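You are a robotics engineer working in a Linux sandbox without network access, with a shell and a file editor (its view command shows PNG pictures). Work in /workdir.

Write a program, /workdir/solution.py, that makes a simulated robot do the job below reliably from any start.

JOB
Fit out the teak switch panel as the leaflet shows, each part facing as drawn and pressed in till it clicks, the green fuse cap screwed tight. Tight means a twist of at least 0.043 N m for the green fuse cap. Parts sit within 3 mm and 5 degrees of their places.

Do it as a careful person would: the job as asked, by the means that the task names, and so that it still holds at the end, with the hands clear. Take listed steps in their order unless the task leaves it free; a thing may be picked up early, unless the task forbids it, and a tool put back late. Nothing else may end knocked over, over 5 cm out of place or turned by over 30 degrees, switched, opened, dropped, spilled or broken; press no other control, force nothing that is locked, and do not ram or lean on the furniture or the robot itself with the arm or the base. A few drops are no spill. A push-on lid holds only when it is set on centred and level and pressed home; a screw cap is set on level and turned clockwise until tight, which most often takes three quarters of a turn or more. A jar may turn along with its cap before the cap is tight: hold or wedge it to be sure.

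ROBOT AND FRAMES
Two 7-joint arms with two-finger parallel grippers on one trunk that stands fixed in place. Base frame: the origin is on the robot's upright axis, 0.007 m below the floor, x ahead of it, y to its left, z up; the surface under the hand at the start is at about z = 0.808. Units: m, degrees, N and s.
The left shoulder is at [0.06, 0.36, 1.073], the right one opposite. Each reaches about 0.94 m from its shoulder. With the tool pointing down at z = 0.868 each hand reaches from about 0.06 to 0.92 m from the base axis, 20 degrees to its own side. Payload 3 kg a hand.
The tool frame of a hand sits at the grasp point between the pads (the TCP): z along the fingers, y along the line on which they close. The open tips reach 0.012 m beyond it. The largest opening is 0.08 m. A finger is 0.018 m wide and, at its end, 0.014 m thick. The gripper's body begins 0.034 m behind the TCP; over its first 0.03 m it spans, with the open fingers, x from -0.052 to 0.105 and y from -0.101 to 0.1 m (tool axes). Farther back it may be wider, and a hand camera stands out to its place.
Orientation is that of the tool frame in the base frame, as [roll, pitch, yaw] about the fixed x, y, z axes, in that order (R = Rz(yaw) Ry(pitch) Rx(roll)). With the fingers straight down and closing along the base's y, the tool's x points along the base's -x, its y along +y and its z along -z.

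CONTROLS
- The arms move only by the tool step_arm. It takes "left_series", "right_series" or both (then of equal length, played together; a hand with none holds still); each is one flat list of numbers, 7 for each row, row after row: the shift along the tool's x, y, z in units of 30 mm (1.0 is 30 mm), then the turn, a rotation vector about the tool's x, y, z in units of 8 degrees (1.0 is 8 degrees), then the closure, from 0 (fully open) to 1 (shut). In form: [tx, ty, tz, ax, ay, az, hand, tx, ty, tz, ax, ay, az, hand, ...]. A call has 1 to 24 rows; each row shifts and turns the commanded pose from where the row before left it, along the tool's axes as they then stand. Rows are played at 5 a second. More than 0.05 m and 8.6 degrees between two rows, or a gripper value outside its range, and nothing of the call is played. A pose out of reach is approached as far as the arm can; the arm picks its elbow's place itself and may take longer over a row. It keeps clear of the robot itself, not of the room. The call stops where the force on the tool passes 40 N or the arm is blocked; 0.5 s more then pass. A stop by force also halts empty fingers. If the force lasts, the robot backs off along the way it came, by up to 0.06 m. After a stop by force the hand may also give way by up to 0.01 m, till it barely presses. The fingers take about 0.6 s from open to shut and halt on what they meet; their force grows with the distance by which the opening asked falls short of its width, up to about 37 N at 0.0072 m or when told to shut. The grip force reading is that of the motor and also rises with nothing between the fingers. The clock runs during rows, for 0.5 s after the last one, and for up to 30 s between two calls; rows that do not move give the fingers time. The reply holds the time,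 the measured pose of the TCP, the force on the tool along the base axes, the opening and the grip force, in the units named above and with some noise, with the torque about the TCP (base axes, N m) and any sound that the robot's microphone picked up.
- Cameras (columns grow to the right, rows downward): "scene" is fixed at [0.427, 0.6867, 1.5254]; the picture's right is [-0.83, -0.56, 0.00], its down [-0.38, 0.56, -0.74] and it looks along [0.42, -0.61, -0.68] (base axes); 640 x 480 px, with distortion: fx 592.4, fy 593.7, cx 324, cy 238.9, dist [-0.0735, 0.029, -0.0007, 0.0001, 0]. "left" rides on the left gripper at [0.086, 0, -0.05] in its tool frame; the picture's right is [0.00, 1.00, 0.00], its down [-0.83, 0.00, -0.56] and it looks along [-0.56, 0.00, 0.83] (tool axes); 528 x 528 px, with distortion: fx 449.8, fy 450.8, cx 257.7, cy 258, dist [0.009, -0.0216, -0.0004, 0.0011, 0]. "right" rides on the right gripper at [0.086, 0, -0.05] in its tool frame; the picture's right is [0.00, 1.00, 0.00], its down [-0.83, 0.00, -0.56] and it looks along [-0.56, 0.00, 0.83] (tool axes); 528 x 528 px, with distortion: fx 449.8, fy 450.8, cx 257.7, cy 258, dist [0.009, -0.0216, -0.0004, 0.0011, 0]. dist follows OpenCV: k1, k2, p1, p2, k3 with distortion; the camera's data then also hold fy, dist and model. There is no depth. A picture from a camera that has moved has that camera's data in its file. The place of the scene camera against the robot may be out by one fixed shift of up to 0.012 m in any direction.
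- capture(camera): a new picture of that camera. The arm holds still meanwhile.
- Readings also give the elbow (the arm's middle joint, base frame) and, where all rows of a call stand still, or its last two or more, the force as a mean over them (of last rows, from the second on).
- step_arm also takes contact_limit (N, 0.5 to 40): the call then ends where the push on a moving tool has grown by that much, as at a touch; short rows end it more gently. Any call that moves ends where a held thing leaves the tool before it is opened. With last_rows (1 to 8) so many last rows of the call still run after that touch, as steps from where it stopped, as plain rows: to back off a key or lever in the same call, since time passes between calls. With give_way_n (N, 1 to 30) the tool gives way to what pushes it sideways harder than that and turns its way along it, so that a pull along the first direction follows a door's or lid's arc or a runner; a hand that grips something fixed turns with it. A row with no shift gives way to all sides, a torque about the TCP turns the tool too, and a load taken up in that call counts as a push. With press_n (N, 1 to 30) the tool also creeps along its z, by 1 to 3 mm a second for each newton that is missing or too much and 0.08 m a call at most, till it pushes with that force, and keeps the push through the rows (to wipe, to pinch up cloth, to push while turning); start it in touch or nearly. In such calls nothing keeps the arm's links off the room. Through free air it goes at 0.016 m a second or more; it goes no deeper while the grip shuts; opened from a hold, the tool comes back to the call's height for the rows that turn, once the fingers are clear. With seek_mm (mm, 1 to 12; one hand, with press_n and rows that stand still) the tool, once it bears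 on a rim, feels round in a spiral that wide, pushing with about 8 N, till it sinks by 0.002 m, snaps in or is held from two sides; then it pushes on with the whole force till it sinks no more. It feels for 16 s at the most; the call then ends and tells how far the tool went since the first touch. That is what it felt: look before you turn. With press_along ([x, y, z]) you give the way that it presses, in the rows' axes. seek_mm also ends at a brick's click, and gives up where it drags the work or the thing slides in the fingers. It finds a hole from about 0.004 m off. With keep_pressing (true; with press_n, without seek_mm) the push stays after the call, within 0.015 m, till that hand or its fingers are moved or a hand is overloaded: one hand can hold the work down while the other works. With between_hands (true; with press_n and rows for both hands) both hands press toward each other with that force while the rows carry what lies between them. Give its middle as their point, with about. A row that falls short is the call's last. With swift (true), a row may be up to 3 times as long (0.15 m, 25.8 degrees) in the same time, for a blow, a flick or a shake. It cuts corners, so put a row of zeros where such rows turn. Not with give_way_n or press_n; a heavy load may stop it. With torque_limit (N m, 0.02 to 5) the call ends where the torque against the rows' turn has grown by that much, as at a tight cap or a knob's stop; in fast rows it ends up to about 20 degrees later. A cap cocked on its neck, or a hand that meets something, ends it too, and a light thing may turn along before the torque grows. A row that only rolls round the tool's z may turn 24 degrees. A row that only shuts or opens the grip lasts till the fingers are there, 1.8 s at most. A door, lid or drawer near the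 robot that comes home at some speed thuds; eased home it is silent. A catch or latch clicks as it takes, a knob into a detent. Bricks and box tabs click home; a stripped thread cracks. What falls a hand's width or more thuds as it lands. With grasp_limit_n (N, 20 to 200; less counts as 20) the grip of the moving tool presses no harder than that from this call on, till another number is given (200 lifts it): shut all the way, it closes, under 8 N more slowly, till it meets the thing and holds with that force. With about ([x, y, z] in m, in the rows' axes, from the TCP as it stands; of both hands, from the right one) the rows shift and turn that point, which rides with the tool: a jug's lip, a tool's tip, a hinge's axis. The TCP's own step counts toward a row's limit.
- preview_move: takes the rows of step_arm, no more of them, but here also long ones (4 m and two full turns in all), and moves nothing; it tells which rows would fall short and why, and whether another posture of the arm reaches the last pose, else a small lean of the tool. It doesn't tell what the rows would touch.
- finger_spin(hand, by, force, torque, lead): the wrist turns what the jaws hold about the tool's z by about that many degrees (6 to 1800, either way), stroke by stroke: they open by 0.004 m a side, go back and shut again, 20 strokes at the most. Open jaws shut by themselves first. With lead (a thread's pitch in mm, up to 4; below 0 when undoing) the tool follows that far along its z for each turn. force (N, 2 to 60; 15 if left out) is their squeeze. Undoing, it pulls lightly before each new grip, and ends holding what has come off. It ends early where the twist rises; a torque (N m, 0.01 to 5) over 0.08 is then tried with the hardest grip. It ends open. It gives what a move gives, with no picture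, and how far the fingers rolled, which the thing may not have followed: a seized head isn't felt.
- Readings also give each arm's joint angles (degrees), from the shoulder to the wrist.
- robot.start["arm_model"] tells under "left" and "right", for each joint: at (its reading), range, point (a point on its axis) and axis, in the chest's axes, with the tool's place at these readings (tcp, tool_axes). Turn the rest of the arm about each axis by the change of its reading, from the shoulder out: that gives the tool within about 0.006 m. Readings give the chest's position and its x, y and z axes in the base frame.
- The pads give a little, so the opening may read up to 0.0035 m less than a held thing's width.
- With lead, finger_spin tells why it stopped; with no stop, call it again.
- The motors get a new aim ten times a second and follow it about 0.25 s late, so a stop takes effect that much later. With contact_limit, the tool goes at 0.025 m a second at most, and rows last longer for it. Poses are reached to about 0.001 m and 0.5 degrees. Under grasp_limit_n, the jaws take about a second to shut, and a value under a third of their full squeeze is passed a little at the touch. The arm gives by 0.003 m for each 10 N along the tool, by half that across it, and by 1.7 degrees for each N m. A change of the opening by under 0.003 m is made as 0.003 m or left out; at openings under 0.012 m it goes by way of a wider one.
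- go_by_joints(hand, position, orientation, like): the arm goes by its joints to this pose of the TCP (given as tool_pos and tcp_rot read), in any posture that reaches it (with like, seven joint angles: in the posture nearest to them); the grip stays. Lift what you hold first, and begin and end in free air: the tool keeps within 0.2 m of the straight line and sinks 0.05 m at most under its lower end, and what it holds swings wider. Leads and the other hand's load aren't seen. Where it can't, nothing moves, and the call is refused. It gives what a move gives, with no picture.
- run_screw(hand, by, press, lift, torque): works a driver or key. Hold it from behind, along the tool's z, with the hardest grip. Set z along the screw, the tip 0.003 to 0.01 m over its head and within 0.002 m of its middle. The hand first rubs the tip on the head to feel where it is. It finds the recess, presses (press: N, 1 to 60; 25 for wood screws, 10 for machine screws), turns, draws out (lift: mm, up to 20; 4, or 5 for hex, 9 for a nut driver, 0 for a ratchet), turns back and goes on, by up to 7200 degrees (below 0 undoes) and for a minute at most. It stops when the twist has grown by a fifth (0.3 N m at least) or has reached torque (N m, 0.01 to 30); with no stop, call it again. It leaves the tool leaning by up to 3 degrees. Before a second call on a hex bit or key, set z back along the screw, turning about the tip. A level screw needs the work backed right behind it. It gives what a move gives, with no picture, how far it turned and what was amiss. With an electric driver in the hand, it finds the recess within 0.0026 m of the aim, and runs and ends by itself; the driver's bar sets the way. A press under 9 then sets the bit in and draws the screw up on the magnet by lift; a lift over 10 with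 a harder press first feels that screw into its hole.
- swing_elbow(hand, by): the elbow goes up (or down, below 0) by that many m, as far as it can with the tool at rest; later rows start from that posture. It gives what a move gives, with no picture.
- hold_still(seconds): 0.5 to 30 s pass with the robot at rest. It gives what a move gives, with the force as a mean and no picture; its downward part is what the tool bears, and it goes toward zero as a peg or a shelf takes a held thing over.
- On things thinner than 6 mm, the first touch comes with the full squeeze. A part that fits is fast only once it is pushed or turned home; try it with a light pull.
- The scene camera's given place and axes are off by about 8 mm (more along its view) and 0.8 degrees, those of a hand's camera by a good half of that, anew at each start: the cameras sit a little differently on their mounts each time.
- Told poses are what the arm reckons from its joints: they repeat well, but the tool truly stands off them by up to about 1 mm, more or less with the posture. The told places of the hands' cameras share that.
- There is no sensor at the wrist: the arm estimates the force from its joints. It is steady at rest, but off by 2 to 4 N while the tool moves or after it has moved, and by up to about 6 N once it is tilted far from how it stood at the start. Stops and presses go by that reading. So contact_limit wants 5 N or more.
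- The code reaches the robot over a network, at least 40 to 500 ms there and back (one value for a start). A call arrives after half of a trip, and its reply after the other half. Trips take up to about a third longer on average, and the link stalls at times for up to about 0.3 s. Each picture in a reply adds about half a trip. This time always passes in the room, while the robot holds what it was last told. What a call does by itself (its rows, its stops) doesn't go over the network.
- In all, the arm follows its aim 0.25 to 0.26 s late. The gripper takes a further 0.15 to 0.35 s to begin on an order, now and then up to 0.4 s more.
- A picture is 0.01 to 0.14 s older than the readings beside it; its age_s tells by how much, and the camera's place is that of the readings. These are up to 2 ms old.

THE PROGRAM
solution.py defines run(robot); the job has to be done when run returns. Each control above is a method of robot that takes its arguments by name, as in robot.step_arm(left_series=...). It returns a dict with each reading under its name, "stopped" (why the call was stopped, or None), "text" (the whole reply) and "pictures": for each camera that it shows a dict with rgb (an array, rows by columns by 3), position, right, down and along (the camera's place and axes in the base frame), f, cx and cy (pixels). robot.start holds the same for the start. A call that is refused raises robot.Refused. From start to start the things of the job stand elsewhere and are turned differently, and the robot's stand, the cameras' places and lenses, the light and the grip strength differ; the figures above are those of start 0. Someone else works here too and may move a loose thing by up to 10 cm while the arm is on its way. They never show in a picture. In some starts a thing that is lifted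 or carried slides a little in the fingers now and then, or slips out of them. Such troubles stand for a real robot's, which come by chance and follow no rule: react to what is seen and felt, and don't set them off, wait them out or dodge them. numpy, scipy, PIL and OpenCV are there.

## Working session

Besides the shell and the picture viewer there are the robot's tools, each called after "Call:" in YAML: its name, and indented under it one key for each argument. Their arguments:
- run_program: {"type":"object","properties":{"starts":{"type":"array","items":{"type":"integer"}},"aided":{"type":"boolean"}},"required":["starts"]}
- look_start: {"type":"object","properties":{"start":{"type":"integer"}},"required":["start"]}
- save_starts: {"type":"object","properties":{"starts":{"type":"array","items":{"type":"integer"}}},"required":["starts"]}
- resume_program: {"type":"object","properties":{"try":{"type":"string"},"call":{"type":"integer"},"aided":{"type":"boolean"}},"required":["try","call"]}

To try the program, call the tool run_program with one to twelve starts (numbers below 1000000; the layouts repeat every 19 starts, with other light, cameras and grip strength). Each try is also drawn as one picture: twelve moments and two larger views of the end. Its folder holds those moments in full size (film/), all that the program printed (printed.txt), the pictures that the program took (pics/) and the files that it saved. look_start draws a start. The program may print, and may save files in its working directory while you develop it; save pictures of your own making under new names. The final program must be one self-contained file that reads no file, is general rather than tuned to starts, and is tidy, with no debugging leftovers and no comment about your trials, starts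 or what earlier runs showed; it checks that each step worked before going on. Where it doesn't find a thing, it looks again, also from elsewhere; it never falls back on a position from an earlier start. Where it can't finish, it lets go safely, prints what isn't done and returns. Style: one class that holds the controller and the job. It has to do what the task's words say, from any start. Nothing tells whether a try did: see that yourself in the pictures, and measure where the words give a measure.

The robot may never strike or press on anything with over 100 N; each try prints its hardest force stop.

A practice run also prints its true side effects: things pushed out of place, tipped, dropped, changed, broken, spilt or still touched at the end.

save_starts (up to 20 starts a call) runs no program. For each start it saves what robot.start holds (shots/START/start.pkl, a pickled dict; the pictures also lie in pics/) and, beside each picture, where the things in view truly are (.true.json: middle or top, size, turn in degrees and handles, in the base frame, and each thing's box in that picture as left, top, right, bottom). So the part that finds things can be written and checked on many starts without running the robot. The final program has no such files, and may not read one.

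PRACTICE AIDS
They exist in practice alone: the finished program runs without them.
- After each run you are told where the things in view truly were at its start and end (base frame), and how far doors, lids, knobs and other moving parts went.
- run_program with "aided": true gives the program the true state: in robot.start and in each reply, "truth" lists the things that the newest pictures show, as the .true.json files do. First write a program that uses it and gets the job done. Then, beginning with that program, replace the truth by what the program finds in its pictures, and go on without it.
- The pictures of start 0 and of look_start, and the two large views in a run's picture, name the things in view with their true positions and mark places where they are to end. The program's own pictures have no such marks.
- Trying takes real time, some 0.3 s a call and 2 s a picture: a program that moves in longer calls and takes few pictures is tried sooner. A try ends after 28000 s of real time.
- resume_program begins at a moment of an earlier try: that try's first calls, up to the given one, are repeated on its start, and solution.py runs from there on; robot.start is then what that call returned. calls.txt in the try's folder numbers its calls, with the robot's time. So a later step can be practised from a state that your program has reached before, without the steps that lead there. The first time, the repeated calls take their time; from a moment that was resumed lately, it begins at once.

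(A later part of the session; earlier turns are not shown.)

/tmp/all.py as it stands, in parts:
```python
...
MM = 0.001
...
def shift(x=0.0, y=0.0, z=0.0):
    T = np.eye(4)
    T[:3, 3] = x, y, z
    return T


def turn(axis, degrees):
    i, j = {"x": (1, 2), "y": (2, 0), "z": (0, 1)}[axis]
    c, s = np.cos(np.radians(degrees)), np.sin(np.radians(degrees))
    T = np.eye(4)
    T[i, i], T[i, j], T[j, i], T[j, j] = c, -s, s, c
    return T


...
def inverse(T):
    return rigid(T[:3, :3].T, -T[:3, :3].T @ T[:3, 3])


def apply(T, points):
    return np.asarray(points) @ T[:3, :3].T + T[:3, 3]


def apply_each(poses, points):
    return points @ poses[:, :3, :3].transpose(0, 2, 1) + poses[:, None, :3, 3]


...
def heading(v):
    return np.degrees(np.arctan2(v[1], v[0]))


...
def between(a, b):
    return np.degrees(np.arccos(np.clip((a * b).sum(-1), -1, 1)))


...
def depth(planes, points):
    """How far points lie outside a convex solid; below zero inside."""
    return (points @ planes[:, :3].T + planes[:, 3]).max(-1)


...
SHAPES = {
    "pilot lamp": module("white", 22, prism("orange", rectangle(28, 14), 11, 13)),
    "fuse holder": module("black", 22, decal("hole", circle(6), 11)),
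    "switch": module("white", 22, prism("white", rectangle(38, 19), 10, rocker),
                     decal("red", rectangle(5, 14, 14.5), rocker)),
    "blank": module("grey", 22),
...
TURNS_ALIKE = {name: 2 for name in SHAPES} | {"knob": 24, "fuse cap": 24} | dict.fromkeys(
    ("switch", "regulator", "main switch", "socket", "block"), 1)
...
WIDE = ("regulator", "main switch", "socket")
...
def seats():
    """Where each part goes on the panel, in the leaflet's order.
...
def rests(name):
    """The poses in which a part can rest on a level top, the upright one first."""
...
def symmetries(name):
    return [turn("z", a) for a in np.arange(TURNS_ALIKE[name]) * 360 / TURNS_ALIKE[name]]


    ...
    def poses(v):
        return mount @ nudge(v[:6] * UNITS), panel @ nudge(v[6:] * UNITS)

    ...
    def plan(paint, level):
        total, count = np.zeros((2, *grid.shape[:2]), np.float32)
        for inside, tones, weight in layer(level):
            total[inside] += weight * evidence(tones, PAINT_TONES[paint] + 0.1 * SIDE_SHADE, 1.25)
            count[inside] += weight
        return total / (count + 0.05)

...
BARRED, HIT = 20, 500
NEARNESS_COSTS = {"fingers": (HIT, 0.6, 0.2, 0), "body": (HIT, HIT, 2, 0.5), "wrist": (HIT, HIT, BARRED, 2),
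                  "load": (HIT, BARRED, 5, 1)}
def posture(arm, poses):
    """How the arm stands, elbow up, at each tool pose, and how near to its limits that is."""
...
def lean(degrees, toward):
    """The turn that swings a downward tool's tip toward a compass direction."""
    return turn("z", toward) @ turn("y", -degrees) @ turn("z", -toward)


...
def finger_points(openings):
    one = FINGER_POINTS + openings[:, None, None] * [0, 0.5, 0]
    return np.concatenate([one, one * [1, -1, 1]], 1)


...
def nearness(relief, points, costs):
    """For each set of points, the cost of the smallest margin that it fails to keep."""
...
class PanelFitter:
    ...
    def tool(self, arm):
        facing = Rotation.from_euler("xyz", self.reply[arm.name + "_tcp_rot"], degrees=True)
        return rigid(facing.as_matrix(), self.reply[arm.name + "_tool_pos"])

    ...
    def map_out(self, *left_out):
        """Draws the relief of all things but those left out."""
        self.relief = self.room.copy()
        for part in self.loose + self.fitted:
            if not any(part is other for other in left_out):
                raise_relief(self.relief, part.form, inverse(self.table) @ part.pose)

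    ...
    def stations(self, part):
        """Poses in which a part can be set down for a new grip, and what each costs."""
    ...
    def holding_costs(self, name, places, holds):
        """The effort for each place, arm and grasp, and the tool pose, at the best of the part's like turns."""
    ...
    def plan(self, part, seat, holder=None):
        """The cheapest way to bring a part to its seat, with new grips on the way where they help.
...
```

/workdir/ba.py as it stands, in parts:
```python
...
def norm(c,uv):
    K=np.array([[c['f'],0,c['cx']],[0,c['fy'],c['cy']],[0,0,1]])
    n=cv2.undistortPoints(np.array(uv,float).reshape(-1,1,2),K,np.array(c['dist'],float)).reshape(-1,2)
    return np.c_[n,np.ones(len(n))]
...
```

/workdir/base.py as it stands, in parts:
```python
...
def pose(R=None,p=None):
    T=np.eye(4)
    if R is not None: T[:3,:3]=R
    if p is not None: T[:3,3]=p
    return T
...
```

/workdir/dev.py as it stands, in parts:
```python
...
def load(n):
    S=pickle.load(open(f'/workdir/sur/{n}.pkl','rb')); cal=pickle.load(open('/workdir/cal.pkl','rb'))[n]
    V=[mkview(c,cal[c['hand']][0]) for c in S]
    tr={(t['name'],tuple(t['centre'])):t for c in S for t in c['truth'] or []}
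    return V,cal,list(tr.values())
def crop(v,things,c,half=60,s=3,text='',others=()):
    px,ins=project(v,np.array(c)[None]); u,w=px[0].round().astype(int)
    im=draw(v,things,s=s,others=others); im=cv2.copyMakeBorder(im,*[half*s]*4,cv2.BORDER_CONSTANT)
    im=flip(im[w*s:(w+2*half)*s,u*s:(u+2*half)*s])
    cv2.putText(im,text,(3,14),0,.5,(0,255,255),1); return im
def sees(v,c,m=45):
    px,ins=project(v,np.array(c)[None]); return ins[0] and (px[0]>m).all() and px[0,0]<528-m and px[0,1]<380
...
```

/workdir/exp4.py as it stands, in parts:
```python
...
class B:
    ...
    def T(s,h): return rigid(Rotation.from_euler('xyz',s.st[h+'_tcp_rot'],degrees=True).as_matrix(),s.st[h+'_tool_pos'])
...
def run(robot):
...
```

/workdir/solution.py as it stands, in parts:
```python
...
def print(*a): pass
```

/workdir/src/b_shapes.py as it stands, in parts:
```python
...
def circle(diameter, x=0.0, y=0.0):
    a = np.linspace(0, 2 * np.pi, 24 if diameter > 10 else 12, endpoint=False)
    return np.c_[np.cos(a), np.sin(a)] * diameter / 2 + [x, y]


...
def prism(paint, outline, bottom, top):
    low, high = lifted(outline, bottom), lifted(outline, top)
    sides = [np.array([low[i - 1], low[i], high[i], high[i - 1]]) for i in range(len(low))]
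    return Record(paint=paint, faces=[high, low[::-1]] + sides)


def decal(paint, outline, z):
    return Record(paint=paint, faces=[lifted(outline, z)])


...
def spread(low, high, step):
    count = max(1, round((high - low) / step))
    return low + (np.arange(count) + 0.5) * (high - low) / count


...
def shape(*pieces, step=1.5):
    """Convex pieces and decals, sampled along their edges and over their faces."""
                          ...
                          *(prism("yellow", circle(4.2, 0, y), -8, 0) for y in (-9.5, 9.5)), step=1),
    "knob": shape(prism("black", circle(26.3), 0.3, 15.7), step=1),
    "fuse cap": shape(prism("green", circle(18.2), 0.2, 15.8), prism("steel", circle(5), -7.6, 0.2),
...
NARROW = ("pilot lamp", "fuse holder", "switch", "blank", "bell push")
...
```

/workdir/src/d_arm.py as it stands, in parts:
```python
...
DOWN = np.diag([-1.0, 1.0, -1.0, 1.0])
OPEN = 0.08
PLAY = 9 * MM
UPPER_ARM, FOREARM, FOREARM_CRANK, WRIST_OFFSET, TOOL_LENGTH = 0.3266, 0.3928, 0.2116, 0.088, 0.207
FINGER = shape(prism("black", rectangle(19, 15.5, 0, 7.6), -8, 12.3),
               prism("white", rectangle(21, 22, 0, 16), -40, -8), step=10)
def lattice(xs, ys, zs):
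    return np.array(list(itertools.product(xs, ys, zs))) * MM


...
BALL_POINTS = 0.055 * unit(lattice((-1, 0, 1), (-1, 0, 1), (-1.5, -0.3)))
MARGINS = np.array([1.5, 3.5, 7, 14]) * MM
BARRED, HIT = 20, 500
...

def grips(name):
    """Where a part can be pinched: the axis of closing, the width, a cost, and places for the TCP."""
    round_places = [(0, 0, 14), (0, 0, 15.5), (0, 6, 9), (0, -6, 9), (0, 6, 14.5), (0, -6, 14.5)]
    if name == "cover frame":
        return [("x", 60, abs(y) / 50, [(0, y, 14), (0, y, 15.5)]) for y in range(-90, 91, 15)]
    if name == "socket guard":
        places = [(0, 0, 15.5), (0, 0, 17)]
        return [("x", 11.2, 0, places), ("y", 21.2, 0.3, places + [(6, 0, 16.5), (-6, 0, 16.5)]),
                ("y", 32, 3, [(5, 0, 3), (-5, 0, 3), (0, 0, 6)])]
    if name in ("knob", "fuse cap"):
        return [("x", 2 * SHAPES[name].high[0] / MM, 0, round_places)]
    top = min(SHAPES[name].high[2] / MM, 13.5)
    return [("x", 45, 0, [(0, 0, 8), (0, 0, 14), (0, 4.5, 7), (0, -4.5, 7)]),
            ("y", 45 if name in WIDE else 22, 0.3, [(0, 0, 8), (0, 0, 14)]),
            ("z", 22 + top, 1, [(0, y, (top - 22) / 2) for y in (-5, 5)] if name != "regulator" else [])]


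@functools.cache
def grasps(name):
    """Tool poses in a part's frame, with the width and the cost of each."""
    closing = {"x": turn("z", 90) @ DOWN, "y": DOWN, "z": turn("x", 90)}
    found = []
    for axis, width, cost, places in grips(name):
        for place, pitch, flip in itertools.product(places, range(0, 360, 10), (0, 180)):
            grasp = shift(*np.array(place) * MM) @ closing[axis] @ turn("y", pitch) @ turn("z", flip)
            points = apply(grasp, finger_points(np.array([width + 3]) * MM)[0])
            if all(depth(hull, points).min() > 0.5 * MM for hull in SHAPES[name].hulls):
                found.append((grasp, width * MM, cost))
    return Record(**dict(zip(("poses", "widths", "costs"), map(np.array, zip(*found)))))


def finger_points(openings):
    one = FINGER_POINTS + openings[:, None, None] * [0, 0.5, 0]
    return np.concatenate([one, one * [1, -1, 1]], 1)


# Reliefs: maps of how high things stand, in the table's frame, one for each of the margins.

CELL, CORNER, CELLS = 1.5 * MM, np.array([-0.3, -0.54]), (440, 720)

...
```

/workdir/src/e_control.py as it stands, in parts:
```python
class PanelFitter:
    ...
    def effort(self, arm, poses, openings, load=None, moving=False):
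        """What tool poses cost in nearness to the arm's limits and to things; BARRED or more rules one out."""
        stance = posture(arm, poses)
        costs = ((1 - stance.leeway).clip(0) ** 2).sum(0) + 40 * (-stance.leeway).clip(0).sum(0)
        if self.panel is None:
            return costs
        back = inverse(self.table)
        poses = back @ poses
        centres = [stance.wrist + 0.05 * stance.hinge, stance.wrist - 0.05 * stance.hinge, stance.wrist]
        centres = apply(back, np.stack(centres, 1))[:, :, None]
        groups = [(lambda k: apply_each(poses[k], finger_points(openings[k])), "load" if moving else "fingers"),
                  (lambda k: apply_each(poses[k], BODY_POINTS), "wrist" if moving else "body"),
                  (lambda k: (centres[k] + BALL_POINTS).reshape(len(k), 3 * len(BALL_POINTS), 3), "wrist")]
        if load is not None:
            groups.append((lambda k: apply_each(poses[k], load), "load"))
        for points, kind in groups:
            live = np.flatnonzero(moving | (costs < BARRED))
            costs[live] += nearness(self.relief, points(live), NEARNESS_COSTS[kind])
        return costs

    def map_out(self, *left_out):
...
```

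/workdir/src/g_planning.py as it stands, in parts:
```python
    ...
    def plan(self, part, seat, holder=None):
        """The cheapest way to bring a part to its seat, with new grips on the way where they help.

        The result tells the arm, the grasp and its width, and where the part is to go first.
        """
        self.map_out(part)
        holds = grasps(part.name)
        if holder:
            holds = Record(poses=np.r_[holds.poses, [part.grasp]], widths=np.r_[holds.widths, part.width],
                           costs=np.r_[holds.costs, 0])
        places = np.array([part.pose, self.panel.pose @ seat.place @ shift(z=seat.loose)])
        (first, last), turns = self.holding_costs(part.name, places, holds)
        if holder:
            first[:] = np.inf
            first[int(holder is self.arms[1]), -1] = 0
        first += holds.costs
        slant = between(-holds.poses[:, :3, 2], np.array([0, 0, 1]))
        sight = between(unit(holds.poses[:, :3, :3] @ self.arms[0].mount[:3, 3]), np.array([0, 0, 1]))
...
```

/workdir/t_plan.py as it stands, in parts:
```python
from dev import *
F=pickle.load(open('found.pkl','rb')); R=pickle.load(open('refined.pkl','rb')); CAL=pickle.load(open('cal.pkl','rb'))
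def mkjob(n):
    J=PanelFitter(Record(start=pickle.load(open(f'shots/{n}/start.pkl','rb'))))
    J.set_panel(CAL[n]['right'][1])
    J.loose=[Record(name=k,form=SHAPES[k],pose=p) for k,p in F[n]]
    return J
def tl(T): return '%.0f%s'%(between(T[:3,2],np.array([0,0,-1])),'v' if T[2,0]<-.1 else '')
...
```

```bash
cd /workdir && cat > t_why.py <<'E'
from t_plan import *
def why(J,arm,T,width):
    P=T[None]; s=posture(arm,P); back=inverse(J.table); Q=back@P
    c=[s.wrist+0.05*s.hinge,s.wrist-0.05*s.hinge,s.wrist]; c=apply(back,np.stack(c,1))[:,:,None]
    return 'lee %s fing %s body %s wrist %s'%(s.leeway[:,0].round(2),nearness(J.relief,apply_each(Q,finger_points(np.array([width+PLAY]))),NEARNESS_COSTS['fingers']),nearness(J.relief,apply_each(Q,BODY_POINTS),NEARNESS_COSTS['body']),nearness(J.relief,(c+BALL_POINTS).reshape(1,-1,3),NEARNESS_COSTS['wrist']))
def go(n):
    J=mkjob(n)
    for seat in J.seats:
        C=[p for p in J.loose if p.name==seat.name]
        if not C: continue
        goal=J.panel.pose@seat.place
        r=min((J.plan(p,seat) for p in C),key=lambda q:q.cost); p=r.part
        if r.cost>12:
            print(n,seat.name,'%.1f'%r.cost,'at',(apply(inverse(J.table),p.pose[:3,3])*1000).round(),'z dir',(inverse(J.table)@p.pose)[:3,2].round(2))
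            for k in range(4):
                J.map_out(p)
                print('   ',r.arm.name,'%.1f w%.0f'%(r.cost,r.width*1000),(r.grasp[:3,3]*1000).round(1),'pick',tl(p.pose@r.grasp),why(J,r.arm,p.pose@r.grasp,r.width),'| place',tl(r.tool),r.tool[:3,2].round(2),why(J,r.arm,r.tool,r.width))
                if r.final: break
                p.pose=r.place; r=J.plan(p,seat)
        J.loose=[x for x in J.loose if x is not p]; p.pose=goal; J.fitted.append(p)
if __name__=='__main__':
    for n in sys.argv[1:]: go(int(n))
E
python t_why.py 3 8
```

```text
3 pilot lamp 29.9 at [ -85. -179.   11.] z dir [ 0.87 -0.48  0.08]
    right 29.9 w45 [ 0.  0. 14.] pick 65 lee [-0.6   5.74  2.32  2.57] fing [500.] body [500.] wrist [0.] | place 20v [ 0.34 -0.   -0.94] lee [1.7  1.54 2.57 1.72] fing [0.] body [0.] wrist [0.]
    left 0.4 w45 [-0.  -4.5  7. ] pick 20 lee [5.05 2.63 2.9  3.42] fing [0.] body [0.] wrist [0.] | place 20 [-0.   -0.34 -0.94] lee [1.13 2.22 2.55 0.5 ] fing [0.] body [0.] wrist [0.]
3 fuse holder 24.0 at [  87. -185.   10.] z dir [ 0.44 -0.89  0.11]
    right 24.0 w45 [ 0.  0. 14.] pick 24v lee [-0.48  3.61  2.56  2.86] fing [500.] body [500.] wrist [0.] | place 60 [ 0.01  0.87 -0.5 ] lee [1.39 2.37 1.55 1.58] fing [0.2] body [0.5] wrist [0.]
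3 switch 27.6 at [ -69. -341.   11.] z dir [-0.98 -0.16  0.1 ]
    right 27.6 w45 [ 0.  -4.5  7. ] pick 56 lee [-0.45  5.81  2.83  4.1 ] fing [0.6] body [500.] wrist [0.] | place 55 [ 0.72  0.4  -0.57] lee [0.59 0.15 0.95 2.33] fing [0.2] body [0.] wrist [0.]
    left 3.4 w45 [ 0.  -4.5  7. ] pick 55 lee [0.59 4.91 2.53 2.93] fing [0.2] body [0.] wrist [0.] | place 30v [-0.44 -0.24 -0.87] lee [3.77 3.09 2.62 1.73] fing [0.] body [0.] wrist [0.]
    left 0.0 w45 [ 0.  -4.5  7. ] pick 0 lee [7.27 1.25 3.   2.32] fing [0.] body [0.] wrist [0.] | place 0 [ 0.  0. -1.] lee [1.78 2.36 3.   4.81] fing [0.] body [0.] wrist [0.]
3 switch 32.7 at [-93. 178.   9.] z dir [0.89 0.44 0.11]
    left 32.7 w45 [ 0.  -4.5  7. ] pick 63 lee [-0.67  5.55  2.26  2.45] fing [0.6] body [500.] wrist [0.] | place 20v [-0.3  -0.17 -0.94] lee [5.01 2.46 2.71 1.81] fing [0.] body [0.] wrist [0.]
    right 0.2 w45 [ 0.  -4.5  7. ] pick 20 lee [1.36 1.18 2.83 1.46] fing [0.] body [0.] wrist [0.] | place 20 [-0.   -0.34 -0.94] lee [3.32 2.59 2.6  4.99] fing [0.] body [0.] wrist [0.]
3 knob 26.6 at [ 24. 254.  15.] z dir [-0.02 -0.01 -1.  ]
    left 26.6 w26 [0. 6. 9.] pick 39v lee [ 0.34  3.63  2.31 -0.44] fing [500.] body [500.] wrist [0.] | place 50 [-0.63 -0.45 -0.64] lee [1.95 4.27 2.49 3.21] fing [0.6] body [0.] wrist [0.]
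    right 2.8 w26 [ 0.   6.  14.5] pick 41v lee [0.47 0.71 2.14 2.1 ] fing [0.6] body [0.] wrist [0.] | place 50 [ 0.37 -0.67 -0.64] lee [1.68 2.84 1.89 4.66] fing [0.6] body [0.] wrist [0.]
3 fuse cap 70.2 at [  88. -255.    9.] z dir [-0.53 -0.84 -0.05]
    right 70.2 w18 [-4.2  4.2  9. ] pick 7 lee [ 2.43  1.58  2.95 -0.52] fing [500.] body [0.5] wrist [0.] | place 8 [ 0.11 -0.07 -0.99] lee [-0.45  3.02  2.85  0.37] fing [500.] body [0.] wrist [0.]
    left 23.9 w18 [-0.  -6.  14.5] pick 41v lee [ 7.67  1.46  1.6  -0.5 ] fing [500.] body [500.] wrist [0.] | place 50 [-0.01 -0.77 -0.64] lee [1.3  2.25 1.79 1.33] fing [0.6] body [0.] wrist [0.]
8 switch 21.1 at [ -77. -373.   11.] z dir [-0.99  0.04  0.1 ]
    right 21.1 w45 [ 0.  -4.5  7. ] pick 84 lee [ 9.8   2.84 -0.47  3.82] fing [0.2] body [500.] wrist [500.] | place 0 [-0. -0. -1.] lee [1.84 2.29 3.   4.63] fing [0.] body [0.] wrist [0.]
8 bell push 70.8 at [ 44. 168.  11.] z dir [-0.99 -0.05  0.09]
    left 70.8 w36 [ 0.  -5.  -4.2] pick 60 lee [-0.92  4.62  2.01  4.73] fing [500.] body [500.] wrist [0.] | place 60 [ 0.86  0.12 -0.5 ] lee [10.84  1.33 -0.54  4.01] fing [500.] body [2.] wrist [0.]
    left 2.0 w45 [-0.  -4.5  7. ] pick 35v lee [7.74 1.93 2.07 2.23] fing [0.6] body [0.] wrist [0.] | place 50 [ 0.06 -0.76 -0.64] lee [4.27 1.69 1.53 1.73] fing [0.2] body [0.] wrist [0.]
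8 knob 27.7 at [235. 383.  15.] z dir [-0.01  0.   -1.  ]
    left 27.7 w26 [-4.2  4.2 14.5] pick 70 lee [-0.48  1.57  1.24  4.34] fing [500.] body [500.] wrist [500.] | place 21v [ 0.03  0.36 -0.93] lee [8.87 1.07 2.19 0.62] fing [0.6] body [0.] wrist [0.]
    left 2.6 w26 [ 0.   6.  14.5] pick 41v lee [4.51 3.26 2.48 2.07] fing [0.6] body [0.] wrist [0.] | place 50 [ 0.44 -0.63 -0.64] lee [3.14 0.57 1.29 1.21] fing [0.6] body [0.] wrist [0.]
8 fuse cap 59.9 at [ -69. -306.    9.] z dir [ 0.82 -0.57 -0.01]
    right 59.9 w18 [ 4.2 -4.2 14.5] pick 51 lee [-0.49  4.99  2.38  2.8 ] fing [500.] body [500.] wrist [2.] | place 40v [ 0.11  0.63 -0.77] lee [-0.5   1.92  2.23  4.5 ] fing [0.6] body [500.] wrist [0.]
```

```bash
cd /workdir && cat mont.py && cat > t_crop.py <<'E'
from dev import *
F=pickle.load(open('found.pkl','rb'))
name=sys.argv[1]; ims=[]
for n in range(19):
    V,cal,tr=load(n)
    for k,p in F[n]:
        if k==name:
            c=apply(p,SHAPES[k].middle)
            vs=[v for v in V if sees(v,c,30)]
            v=min(vs,key=lambda v:np.linalg.norm(v.pose[:3,3]-c))
            ims.append(crop(v,[],c,half=35,s=3,text=str(n)))
while len(ims)%5: ims.append(ims[0]*0)
cv2.imwrite('v/crop.png',np.vstack([np.hstack(ims[i:i+5]) for i in range(0,len(ims),5)]))
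E
python t_crop.py knob
```

```text
import sys, cv2, numpy as np
def mont(files,out,cols=3,scale=1.0):
    ims=[cv2.imread(f) if isinstance(f,str) else f for f in files]
    ims=[cv2.resize(i,None,fx=scale,fy=scale,interpolation=cv2.INTER_AREA if scale<1 else cv2.INTER_CUBIC) for i in ims]
    h=max(i.shape[0] for i in ims); w=max(i.shape[1] for i in ims)
    rows=(len(ims)+cols-1)//cols
    M=np.zeros((rows*h,cols*w,3),np.uint8)
    for k,i in enumerate(ims):
        M[k//cols*h:k//cols*h+i.shape[0],k%cols*w:k%cols*w+i.shape[1]]=i
    cv2.imwrite(out,M)
if __name__=='__main__':
    mont(sys.argv[4:],sys.argv[1],int(sys.argv[2]),float(sys.argv[3]))
```

View /workdir/v/crop.png

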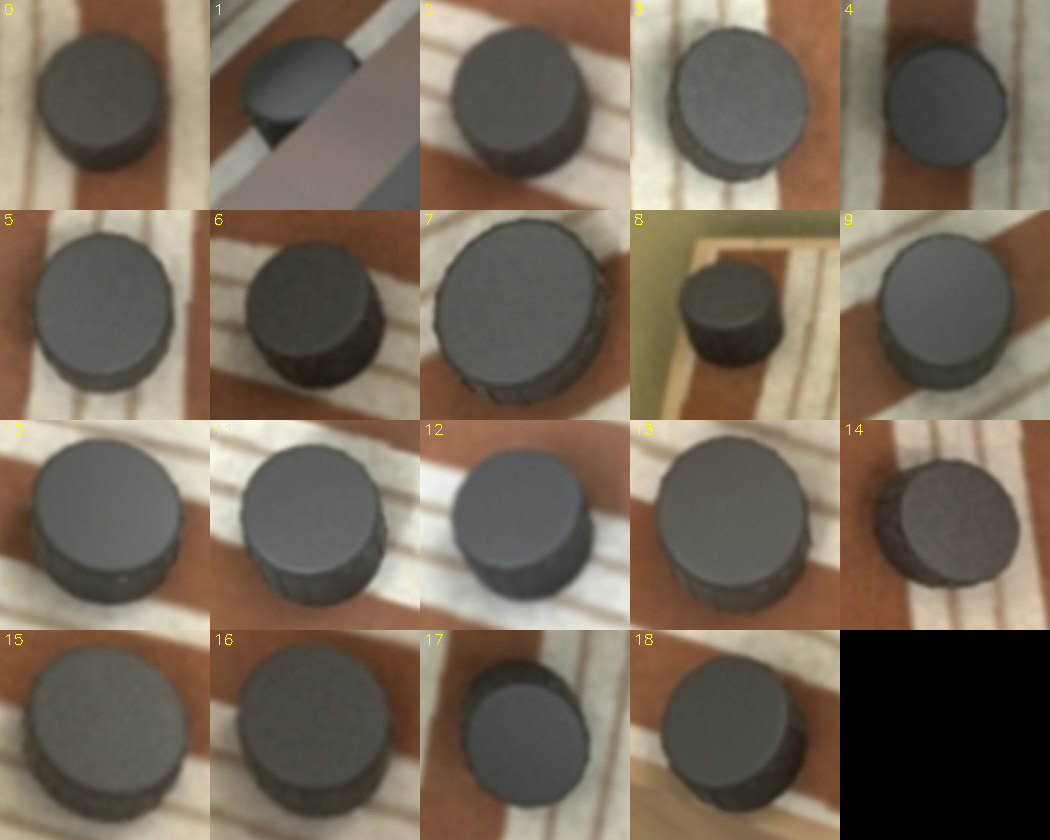

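```bash
cd /workdir && python - <<'E'
import re
p='src/b_shapes.py'; s=open(p).read()
s=s.replace('''shape(prism("black", circle(26.3), 0.3, 15.7), step=1)''','''shape(prism("black", circle(26.3), 0.3, 15.7), decal("hole", circle(6)[::-1], 0.3), step=1)''')
open(p,'w').write(s)
p='src/e_control.py'; s=open(p).read()
s=s.replace('''            costs[live] += nearness(self.relief, points(live), NEARNESS_COSTS[kind])
        return costs
''','''            costs[live] += nearness(self.relief, points(live), NEARNESS_COSTS[kind])
        return np.where(moving | (costs < BARRED), costs, np.inf)
''')
open(p,'w').write(s)
import pickle,sys
sys.argv=['x']
from dev import *
F=pickle.load(open('found.pkl','rb')); R=pickle.load(open('refined.pkl','rb'))
for n in F:
    F[n]=[(k,(p@shift(z=.016)@turn('x',180) if k=='knob' and p[2,2]<0 else p)) for k,p in F[n]]
    for k,p in R[n]:
        if k in NARROW and not any(k==a and np.linalg.norm(p[:3,3]-b[:3,3])<.01 for a,b in F[n]):
            print(n,'add',k); F[n]=[(a,b) for a,b in F[n] if np.linalg.norm(p[:3,3]-b[:3,3])>.015]+[(k,p)]
    print(n,len(F[n]))
pickle.dump(F,open('found2.pkl','wb'))
E
sed -i 's/found.pkl/found2.pkl/' t_plan.py; time python t_plan.py
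```

```text
0 19
1 19
2 19
3 19
4 19
5 19
6 add switch
6 19
7 add switch
7 19
8 19
9 19
10 19
11 19
12 19
13 19
14 19
15 19
16 19
17 add fuse holder
17 19
18 19
0 10s: socket inf!!! at [ 191. -258.] | fuse c inf!!! at [ 230. -317.]
1 8s: pilot  inf!!! at [  38. -168.] | blank inf!!! at [ 46. 168.] | switch inf!!! at [200. 346.] | fuse c inf!!! at [ -41. -170.]
2 10s: main s inf!!! at [ 195. -347.] | switch inf!!! at [ 25. 193.] | switch inf!!! at [ 83. 174.] | socket inf!!! at [  61. -168.] | fuse c inf!!! at [ 173. -244.]
3 13s: pilot  inf!!! at [ -85. -179.] | fuse h inf!!! at [  87. -185.] | switch inf!!! at [-93. 178.] | switch inf!!! at [ -69. -341.] | fuse c inf!!! at [  88. -255.]
4 10s: pilot  inf!!! at [  61. -177.] | fuse h inf!!! at [ 114. -334.] | switch inf!!! at [-92. 163.] | switch inf!!! at [207. 371.] | fuse c inf!!! at [ 131. -269.]
5 8s: pilot  inf!!! at [ -98. -187.] | blank inf!!! at [ 11. 247.] | fuse c inf!!! at [  72. -188.]
6 8s: fuse h inf!!! at [ 210. -347.] | switch inf!!! at [  75. -190.] | fuse c inf!!! at [ 137. -342.]
7 6s: blank inf!!! at [ 83. 341.] | fuse c inf!!! at [ -81. -273.]
8 10s: switch inf!!! at [ -77. -373.] | bell p inf!!! at [ 44. 168.] | fuse c inf!!! at [ -69. -306.]
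9 7s: switch inf!!! at [  81. -167.] | fuse c inf!!! at [ -68. -387.]
10 10s: pilot  inf!!! at [ -16. -158.] | switch inf!!! at [ 107. -350.] | socket inf!!! at [ 228. -337.] | fuse c inf!!! at [ -78. -363.]
11 8s: pilot  inf!!! at [  92. -187.] | switch inf!!! at [ 161. -322.] | socket inf!!! at [ 125. -253.] | fuse c inf!!! at [  93. -316.]
12 6s: switch inf!!! at [ 54. 160.] | fuse c inf!!! at [ 134. -243.]
13 8s: fuse h inf!!! at [ 208. -341.] | switch inf!!! at [174. 338.] | bell p inf!!! at [ 68. 169.] | fuse c inf!!! at [  81. -270.]
14 10s: pilot  inf!!! at [ -43. -190.] | fuse c inf!!! at [  92. -146.]
15 7s: fuse h inf!!! at [ 218. -328.] | switch inf!!! at [209. 336.] | fuse c inf!!! at [ 103. -343.]
16 11s: switch inf!!! at [-130. -343.] | fuse c inf!!! at [ 197. -329.]
17 7s: fuse c inf!!! at [ -35. -368.]
18 7s: regula inf!!! at [ 80. 169.] | blank inf!!! at [150. 351.] | switch inf!!! at [-13. 169.] | fuse c inf!!! at [ 171. -317.]
real	1m25.103s
user	2m41.497s
sys	0m1.622s
```

```bash
cd /workdir && python - <<'E'
p='src/d_arm.py'; s=open(p).read()
a=s.index('def grips(name):'); b=s.index('def finger_points')
s=s[:a]+'''def grips(name):
    """Where a part can be pinched: the axis of closing, the size and middle of that box, and a cost."""
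    if name == "cover frame":
        return [("x", (60, 16, 9.8), (0, y, 4.9), abs(y) / 50) for y in range(-90, 91, 15)]
    if name == "socket guard":
        return [("x", (11.2, 21.2, 13), (0, 0, 8.7), 0), ("y", (11.2, 21.2, 13), (0, 0, 8.7), 0.3),
                ("y", (22, 32, 2), (0, 0, 1), 3)]
    if name in ("knob", "fuse cap"):
        return [("x", (2 * SHAPES[name].high[0] / MM, 0, 15.5), (0, 0, 8), 0)]
    width, top = 45 if name in WIDE else 22, min(SHAPES[name].high[2] / MM, 14)
    return [("x", (45, width, 11), (0, 0, 5.5), 0), ("y", (45, width, 11), (0, 0, 5.5), 0.3),
            ("x", (38, width - 4, 22), (0, 0, -11), 1), ("z", (38, width - 4, 22 + top), (0, 0, top / 2 - 11), 3)]


@functools.cache
def grasps(name):
    """Tool poses in a part's frame, with the width and the cost of each."""
    closing = {"x": turn("z", 90) @ DOWN, "y": DOWN, "z": turn("x", 90)}
    found = []
    for axis, size, middle, cost in grips(name):
        width = size["xyz".index(axis)] * MM
        box = lattice(*(m + s * np.linspace(-0.47, 0.47, 15) for m, s in zip(middle, size)))
        flips = (0, 180) if TURNS_ALIKE[name] == 1 or axis == "z" else (0,)
        options = []
        for pitch, flip, x, z in itertools.product(range(0, 360, 10), flips, (-5, 0, 5), (2.5, 5.5, 8.5, 11.5)):
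            grasp = (shift(*np.array(middle) * MM) @ closing[axis] @ turn("y", pitch) @ turn("z", flip)
                     @ shift(x * MM, 0, -z * MM))
            points = apply(grasp, finger_points(np.array([width + 3 * MM]))[0])
            touch = apply(inverse(grasp), box)[:, ::2]
            touch = touch[(abs(touch - PAD_MIDDLE) < PAD_HALF).all(1)]
            if len(touch) and all(depth(hull, points).min() > 0.5 * MM for hull in SHAPES[name].hulls):
                options.append((grasp, np.linalg.norm(touch.std(0)), np.linalg.norm(touch.mean(0) - PAD_MIDDLE)))
        broadest = max(breadth for _, breadth, _ in options)
        found += [(grasp, width, cost + 1.5 * (broadest / breadth - 1) + 80 * off)
                  for grasp, breadth, off in options if breadth > 0.42 * broadest]
    return Record(**dict(zip(("poses", "widths", "costs"), map(np.array, zip(*found)))))


'''+s[b:]
s=s.replace('''PLAY = 9 * MM
''','''PLAY = 9 * MM
PAD_MIDDLE, PAD_HALF = np.array([0, 2.5]) * MM, np.array([6.5, 7]) * MM
''')
open(p,'w').write(s)
E
python - <<'E'
from dev import *
for k in SHAPES:
    if k!='block':
        t=time.time(); g=grasps(k); print(k,len(g.poses),np.percentile(g.costs,[0,25,50,75,100]).round(2),round(time.time()-t,1))
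E
time python t_plan.py
```

```text
pilot lamp 1920 [0.   0.64 1.53 3.18 4.1 ] 0.5
fuse holder 1920 [0.   0.64 1.53 3.18 4.1 ] 0.5
switch 2976 [0.   0.54 1.06 3.1  4.1 ] 0.8
blank 1920 [0.   0.64 1.53 3.18 4.1 ] 0.5
bell push 1920 [0.   0.64 1.53 3.18 4.1 ] 0.5
regulator 2584 [0.   0.43 0.81 1.49 3.22] 0.8
main switch 2944 [0.   0.47 1.02 3.06 3.22] 0.8
socket 2944 [0.   0.47 1.02 3.06 3.22] 0.8
cover frame 5564 [0.   1.25 1.82 2.35 4.41] 1.7
socket guard 699 [0.   0.93 2.54 3.99 5.39] 0.3
knob 300 [0.   0.63 1.18 1.39 2.3 ] 0.1
fuse cap 300 [0.   0.63 1.18 1.39 2.3 ] 0.1
0 30s: socket inf!!! at [ 191. -258.] | fuse c inf!!! at [ 230. -317.]
1 28s: blank inf!!! at [ 46. 168.] | fuse c inf!!! at [ -41. -170.]
2 24s: main s inf!!! at [ 195. -347.] | fuse c inf!!! at [ 173. -244.]
3 31s: fuse h inf!!! at [  87. -185.] | fuse c inf!!! at [  88. -255.]
4 24s: switch inf!!! at [207. 371.] | fuse c inf!!! at [ 131. -269.]
5 17s: fuse c inf!!! at [  72. -188.]
6 22s: fuse h inf!!! at [ 210. -347.] | switch inf!!! at [  75. -190.] | fuse c inf!!! at [ 137. -342.]
7 17s: fuse c inf!!! at [ -81. -273.]
8 27s: bell p inf!!! at [ 44. 168.] | fuse c inf!!! at [ -69. -306.]
9 22s: switch inf!!! at [  81. -167.] | fuse c inf!!! at [ -68. -387.]
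10 28s: socket inf!!! at [ 228. -337.] | fuse c inf!!! at [ -78. -363.]
11 22s: fuse c inf!!! at [  93. -316.]
12 13s: fuse c inf!!! at [ 134. -243.]
13 19s: fuse h inf!!! at [ 208. -341.] | fuse c inf!!! at [  81. -270.]
14 28s: fuse c inf!!! at [  92. -146.]
15 19s: fuse h inf!!! at [ 218. -328.] | fuse c inf!!! at [ 103. -343.]
16 31s: fuse c inf!!! at [ 197. -329.]
17 16s: fuse c inf!!! at [ -35. -368.]
18 22s: fuse c inf!!! at [ 171. -317.]
real	3m44.269s
user	6m45.441s
sys	0m24.962s
```

```bash
cd /workdir && cat > t_cap.py <<'E'
from t_why import *
J=mkjob(7)
for seat in J.seats[:-1]:
    p=[p for p in J.loose if p.name==seat.name][0]; J.loose=[x for x in J.loose if x is not p]; p.pose=J.panel.pose@seat.place; J.fitted.append(p)
seat=J.seats[-1]; p=[p for p in J.loose if p.name==seat.name][0]
J.map_out(p); H=grasps(p.name)
st,fee=J.stations(p)
c,t=J.holding_costs(p.name,np.r_[[p.pose,J.panel.pose@seat.place],st],H)
slant=between(-H.poses[:,:3,2],np.array([0,0,1]))*np.where(H.poses[:,2,0]<-.01,-1,1)
for s in range(-90,100,10):
    m=abs(slant-s)<1
    print(s,c[0][:,m].min(1).round(1),c[1][:,m].min(1).round(1),c[2][:,m].min(1).round(1),c[3:][:,:,m].min((0,2)).round(1))
print(J.plan(p,seat).cost)
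E
python t_cap.py
```

```text
-90 [0.6 inf] [inf inf] [inf inf] [0.6 0.6]
-80 [1.2 inf] [inf inf] [inf inf] [0.6 0.6]
-70 [inf inf] [inf inf] [inf inf] [inf inf]
-60 [inf inf] [inf inf] [inf inf] [inf inf]
-50 [inf inf] [inf inf] [inf inf] [inf inf]
-40 [inf inf] [2.1 0.2] [inf inf] [inf inf]
-30 [inf inf] [0.5 0.2] [0.8 inf] [inf inf]
-20 [inf inf] [0.2 0.2] [0.4 inf] [inf inf]
-10 [inf inf] [0.2 0.2] [0.2 inf] [inf inf]
0 [inf inf] [0.2 1.5] [0.2 inf] [inf inf]
10 [inf inf] [0.2 0.6] [0.2 inf] [inf inf]
20 [inf inf] [0.2 0.5] [0.2 inf] [inf inf]
30 [inf inf] [0.2 0.3] [0.2 inf] [inf inf]
40 [inf inf] [0.2 0.2] [0.2 inf] [inf inf]
50 [inf inf] [0.2 0.2] [0.2 inf] [inf inf]
60 [inf inf] [0.6 0.7] [0.2 inf] [inf inf]
70 [inf inf] [2.6 0.7] [0.2 inf] [inf inf]
80 [1.2 inf] [inf inf] [inf inf] [0.6 0.6]
90 [0.6 inf] [inf inf] [inf inf] [0.6 0.6]
inf
```

```bash
cd /workdir && cat >> t_cap.py <<'E'
print(inverse(J.table)@p.pose, inverse(J.table)@st[1], len(rests('fuse cap')))
for s in (90,70,-40):
  for i in np.flatnonzero(abs(slant-s)<1):
    best=min((p.pose@S@H.poses[i] for S in symmetries(p.name)),key=lambda T:T[2,2])
    print(s,(H.poses[i][:3,3]*1000).round(1),H.costs[i].round(1),tl(best),((inverse(J.table)@best)[2,3]*1000).round(1),why(J,J.arms[0],best,H.widths[i]))
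E
python t_cap.py | tail -40
```

```text
30 [inf inf] [0.2 0.3] [0.2 inf] [inf inf]
40 [inf inf] [0.2 0.2] [0.2 inf] [inf inf]
50 [inf inf] [0.2 0.2] [0.2 inf] [inf inf]
60 [inf inf] [0.6 0.7] [0.2 inf] [inf inf]
70 [inf inf] [2.6 0.7] [0.2 inf] [inf inf]
80 [1.2 inf] [inf inf] [inf inf] [0.6 0.6]
90 [0.6 inf] [inf inf] [inf inf] [0.6 0.6]
inf
[[ 0.004 -0.01  -1.    -0.081]
 [-0.791 -0.612  0.003 -0.273]
 [-0.612  0.791 -0.01   0.009]
 [ 0.     0.     0.     1.   ]] [[-0.    -0.     1.    -0.095]
 [ 0.793  0.609 -0.    -0.344]
 [-0.609  0.793  0.     0.009]
 [ 0.     0.     0.     1.   ]] 4
90 [0.  2.5 3. ] 1.2 7 11.2 lee [10.19  0.86  2.7   3.06] fing [500.] body [0.] wrist [0.]
90 [0.  5.5 3. ] 1.3 7 14.1 lee [10.21  0.88  2.7   3.06] fing [500.] body [0.] wrist [0.]
90 [0.  8.5 3. ] 1.5 7 17.1 lee [10.22  0.89  2.7   3.06] fing [0.6] body [0.] wrist [0.]
90 [0.  2.5 8. ] 0.2 7 11.1 lee [10.39  0.84  2.69  3.05] fing [500.] body [0.] wrist [0.]
90 [0.  5.5 8. ] 0.5 7 14.1 lee [10.4   0.86  2.7   3.05] fing [500.] body [0.] wrist [0.]
90 [0.  8.5 8. ] 0.7 7 17.1 lee [10.41  0.87  2.7   3.06] fing [0.6] body [0.] wrist [0.]
90 [ 0.   2.5 13. ] 1.2 7 11.1 lee [10.58  0.82  2.69  3.04] fing [500.] body [0.] wrist [0.]
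90 [ 0.   5.5 13. ] 1.3 7 14.0 lee [10.59  0.83  2.69  3.04] fing [500.] body [0.] wrist [0.]
90 [ 0.   8.5 13. ] 1.5 7 17.0 lee [10.6   0.85  2.7   3.05] fing [0.6] body [0.] wrist [0.]
70 [0.  4.1 4.2] 1.2 22v 12.7 lee [12.4  -0.14  0.97  2.65] fing [500.] body [0.] wrist [0.]
70 [0.  6.9 5.2] 1.4 22v 15.5 lee [12.45 -0.14  1.    2.65] fing [500.] body [0.] wrist [0.]
70 [0.  2.3 8.9] 0.2 22v 10.9 lee [12.56 -0.13  0.89  2.65] fing [500.] body [0.] wrist [0.]
70 [0.  5.2 9.9] 0.5 22v 13.7 lee [12.62 -0.14  0.93  2.64] fing [500.] body [0.] wrist [0.]
70 [ 0.   8.  10.9] 1.5 22v 16.5 lee [12.68 -0.14  0.96  2.64] fing [500.] body [0.] wrist [0.]
70 [ 0.   0.6 13.6] 1.2 22v 9.2 lee [12.72 -0.12  0.82  2.63] fing [500.] body [0.] wrist [0.]
70 [ 0.   3.5 14.6] 1.2 22v 12.0 lee [12.78 -0.13  0.85  2.63] fing [500.] body [0.] wrist [0.]
70 [ 0.   6.3 15.6] 1.4 22v 14.8 lee [12.84 -0.13  0.89  2.63] fing [500.] body [0.] wrist [0.]
-40 [ 0.   2.2 13.1] 1.1 51 6.4 lee [11.45  0.86 -0.13  4.46] fing [500.] body [500.] wrist [0.]
-40 [ 0.   0.3 15.4] 1.0 51 8.3 lee [11.55  0.86 -0.13  4.47] fing [500.] body [500.] wrist [0.]
-40 [-0.  -1.6 17.7] 1.4 51 10.1 lee [11.65  0.86 -0.13  4.47] fing [500.] body [2.] wrist [0.]
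-40 [-0.  -1.6  9.9] 0.0 51 10.2 lee [11.35  0.83 -0.12  4.48] fing [500.] body [2.] wrist [0.]
-40 [-0.  -3.5 12.2] 0.4 51 12.1 lee [11.45  0.83 -0.12  4.48] fing [500.] body [2.] wrist [0.]
-40 [-0.  -5.5 14.5] 1.3 51 14.0 lee [11.55  0.83 -0.12  4.49] fing [500.] body [0.5] wrist [0.]
-40 [-0.  -5.4  6.7] 1.1 51 14.0 lee [11.26  0.79 -0.12  4.5 ] fing [500.] body [0.5] wrist [0.]
-40 [-0.  -7.4  9. ] 1.8 51 15.9 lee [11.36  0.79 -0.11  4.5 ] fing [500.] body [0.5] wrist [0.]
```

```bash
cd /workdir && cat > t_far.py <<'E'
from t_why import *
ims=[]
for n in range(19):
    J=mkjob(n)
    for p in J.loose:
        if p.name in('block','cover frame'): continue
        c=apply(p.pose,p.form.middle); q=apply(inverse(J.table),c)
        arm=J.arms[int(q[1]>0)]
        if np.linalg.norm(c-arm.shoulder)<0.895: continue
        J.map_out(p); o=[]; az=heading(c-arm.shoulder)
        top=apply(p.pose,p.form.corners)[:,2].max()
        for tw in range(-60,61,10):
            ok=[]
            for tilt in range(0,91,5):
                T=shift(c[0],c[1],max(top-5,J.table[2,3]+.015))@lean(tilt,az+tw)@turn('z',az+tw+180)@DOWN@shift(z=-.008)
                s=posture(arm,T[None])
                if s.leeway[0,0]>-.1: ok.append(tilt)
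            if ok: o.append(f'{tw}:{ok[0]}-{ok[-1]}')
        ax=p.pose[:,2] if abs(p.pose[2,2])<.8 else p.pose[:,0]
        print(n,p.name,(q[:2]*1000).round(),'d=%.3f'%np.linalg.norm(c-arm.shoulder),'up %.1f'%p.pose[2,2],'rel %.0f'%((heading(ax)-az+180)%360-180),' '.join(o[:len(o)//2+1]))
E
python t_far.py
```

```text
0 socket guard [ 191. -258.] d=0.924 up 1.0 rel -8 -40:45-90 -30:35-90 -20:35-90 -10:30-90 0:30-90
0 fuse cap [ 229. -321.] d=0.954 up -0.0 rel -116 
3 switch [182. 370.] d=0.909 up 0.1 rel -176 -50:45-85 -40:35-90 -30:30-90 -20:25-90 -10:25-90 0:25-90
4 switch [208. 375.] d=0.944 up 0.1 rel -105 -30:55-80 -20:50-90 -10:45-90 0:40-90
6 fuse holder [ 209. -353.] d=0.932 up 0.1 rel 83 -40:55-80 -30:45-90 -20:35-90 -10:35-90 0:35-90
7 switch [184. 343.] d=0.919 up 0.1 rel -35 -40:40-90 -30:35-90 -20:30-90 -10:30-90 0:30-90
8 knob [235. 383.] d=0.939 up 1.0 rel -3 -30:50-90 -20:40-90 -10:40-90 0:35-90
10 socket guard [ 228. -337.] d=0.935 up 1.0 rel 81 -40:65-75 -30:45-90 -20:40-90 -10:35-90 0:35-90
13 switch [172. 341.] d=0.914 up 0.1 rel -55 -50:50-80 -40:35-90 -30:30-90 -20:25-90 -10:25-90 0:25-90
14 blank [209. 344.] d=0.933 up 0.1 rel 177 -40:60-80 -30:45-90 -20:40-90 -10:35-90 0:35-90
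15 fuse holder [ 221. -332.] d=0.903 up 0.1 rel 130 -50:35-90 -40:30-90 -30:25-90 -20:20-90 -10:20-90 0:20-90
15 switch [212. 339.] d=0.913 up 0.1 rel -129 -50:50-80 -40:35-90 -30:30-90 -20:25-90 -10:25-90 0:25-90
17 knob [195. 347.] d=0.914 up 1.0 rel 170 -50:50-80 -40:35-90 -30:30-90 -20:30-90 -10:25-90 0:25-90
```

```bash
cd /workdir && python - <<'E'
p='src/d_arm.py'; s=open(p).read()
a=s.index('@functools.cache\ndef grasps'); b=s.index('def finger_points')
s=s[:a]+'''@functools.cache
def grasps(name):
    """Tool poses in a part's frame, with the width of each and a cost that grows as the pads touch less."""
    closing = {"x": turn("z", 90) @ DOWN, "y": DOWN, "z": turn("x", 90)}
    found = []
    for axis, size, middle, cost in grips(name):
        width = size["xyz".index(axis)] * MM
        box = lattice(*(m + s * np.linspace(-0.47, 0.47, 1 if a == axis else 21)
                        for a, m, s in zip("xyz", middle, size)))
        fingers = finger_points(np.array([width + 3 * MM]))[0]
        flips = (0, 180) if TURNS_ALIKE[name] == 1 or axis == "z" else (0,)
        options = []
        for pitch, flip, x, bite in itertools.product(range(0, 360, 10), flips, (-7, -3.5, 0, 3.5, 7), BITES):
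            centred = shift(*np.array(middle) * MM) @ closing[axis] @ turn("y", pitch) @ turn("z", flip)
            nearest = apply(inverse(centred), box)[:, 2].min()
            grasp = centred @ shift(x * MM, 0, nearest + (bite - 12) * MM)
            touch = apply(inverse(grasp), box)[:, ::2] - PAD_MIDDLE
            touch = touch[(abs(touch) < PAD_HALF).all(1)]
            if len(touch) and all(depth(hull, apply(grasp, fingers)).min() > 0.5 * MM for hull in SHAPES[name].hulls):
                options.append((grasp, np.linalg.norm(touch.std(0)), np.linalg.norm(touch.mean(0)) + abs(x) * MM / 3))
        broadest = max(breadth for _, breadth, _ in options)
        found += [(grasp, width, cost + 1.5 * (broadest / breadth - 1) + 80 * off)
                  for grasp, breadth, off in options if breadth > 0.42 * broadest]
    return Record(**dict(zip(("poses", "widths", "costs"), map(np.array, zip(*found)))))


'''+s[b:]
s=s.replace('''PAD_MIDDLE, PAD_HALF =''','''BITES = (4.5, 7, 9, 11.5, 14, 17.5, 22)
PAD_MIDDLE, PAD_HALF =''')
s=s.replace('MARGINS = np.array([1.5, 3.5, 7, 14])','MARGINS = np.array([1.2, 3, 7, 14])')
open(p,'w').write(s)
p='src/b_shapes.py'; s=open(p).read()
s=s.replace('''    a = np.linspace(0, 2 * np.pi, 24 if diameter > 10 else 12, endpoint=False)
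''','''    a = np.radians(spread(0, 360, 15 if diameter > 10 else 30))
''')
open(p,'w').write(s)
p='src/e_control.py'; s=open(p).read()
s=s.replace('40 * (-stance.leeway)','200 * (-stance.leeway)')
open(p,'w').write(s)
p='src/g_planning.py'; s=open(p).read()
s=s.replace('''        holds = grasps(part.name)
        if holder:''','''        holds = grasps(part.name)
        if part.name in ("knob", "fuse cap") and not holder:
            part.pose = part.pose @ turn("z", heading(part.pose[2]))
        if holder:''')
open(p,'w').write(s)
E
python - <<'E'
from dev import *
for k in SHAPES:
    if k!='block':
        t=time.time(); g=grasps(k); print(k,len(g.poses),np.percentile(g.costs,[0,25,50,75,100]).round(2),round(time.time()-t,1))
import cProfile,pstats,t_plan
sys.argv=['a','b']
cProfile.run('print(t_plan.go(10))','/tmp/p'); pstats.Stats('/tmp/p').sort_stats('cumtime').print_stats(14)
E
```

```text
pilot lamp 4208 [0.02 1.13 2.42 3.73 5.7 ] 0.8
fuse holder 4208 [0.02 1.13 2.42 3.73 5.7 ] 0.7
switch 6528 [0.02 0.94 1.69 3.29 5.7 ] 1.2
blank 4208 [0.02 1.13 2.42 3.73 5.7 ] 0.7
bell push 4208 [0.02 1.13 2.42 3.73 5.7 ] 0.8
regulator 5984 [0.02 0.97 1.73 3.36 5.63] 1.2
main switch 6192 [0.02 1.   1.81 3.31 5.63] 1.1
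socket 6192 [0.02 1.   1.81 3.31 5.63] 1.0
cover frame 13312 [0.   1.54 2.13 2.7  4.57] 2.3
socket guard 1612 [0.01 1.24 2.46 4.13 5.58] 0.5
knob 756 [0.01 0.78 1.35 2.19 2.74] 0.1
fuse cap 756 [0.01 0.78 1.35 2.19 2.74] 0.1
10 58s: pilot  10 r35:6>5 l45:85>0 | fuse h 4 l45:35v>50 | switch 4 l45:14v>70 l45:20>20 | switch 1 l45:30>30 | switch 4 l45:15v>70 l45:30>30 | switch 5 l45:14v>70 l45:30>30 | regula 2 l45:20>20 | main s 0 r45:0>0 | blank 4 l45:4>80 r45:0>0 | switch 4 l45:24v>60 r45:10>10 | socket 0 r45:1>0 | switch 20!!! r36:21>21 r45:75>10v at [ -94. -297.] | bell p 4 l45:44>40v r45:10>10 | cover  3 r60:0>0 | cover  3 l60:10>10 | socket inf!!! at [ 228. -337.] | knob 3 l26:34>30 | fuse c inf!!! at [ -78. -363.]
Sun Jan  3 22:45:51 2027    /tmp/p

         3082135 function calls (3082121 primitive calls) in 58.361 seconds

   Ordered by: cumulative time
   List reduced from 250 to 14 due to restriction <14>

   ncalls  tottime  percall  cumtime  percall filename:lineno(function)
        1    0.000    0.000   58.361   58.361 {built-in method builtins.exec}
        1    0.000    0.000   58.361   58.361 <string>:1(<module>)
        1    0.030    0.030   58.361   58.361 /workdir/t_plan.py:9(go)
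       27    0.435    0.016   58.306    2.159 /tmp/all.py:1135(plan)
       39    3.841    0.098   54.018    1.385 /tmp/all.py:1123(holding_costs)
     4686    1.075    0.000   49.592    0.011 /tmp/all.py:932(effort)
    14298   15.049    0.001   19.719    0.001 /tmp/all.py:814(nearness)
     4686    3.748    0.001   13.356    0.003 /tmp/all.py:672(posture)
     4686    0.112    0.000    8.802    0.002 /tmp/all.py:942(<lambda>)
     9612    7.993    0.001    8.007    0.001 /tmp/all.py:53(apply_each)
    74976    1.748    0.000    7.046    0.000 /tmp/all.py:78(across)
   275944    6.158    0.000    6.158    0.000 {method 'reduce' of 'numpy.ufunc' objects}
     4686    4.484    0.001    4.485    0.001 /tmp/all.py:770(finger_points)
     4686    0.091    0.000    3.886    0.001 /tmp/all.py:943(<lambda>)
```

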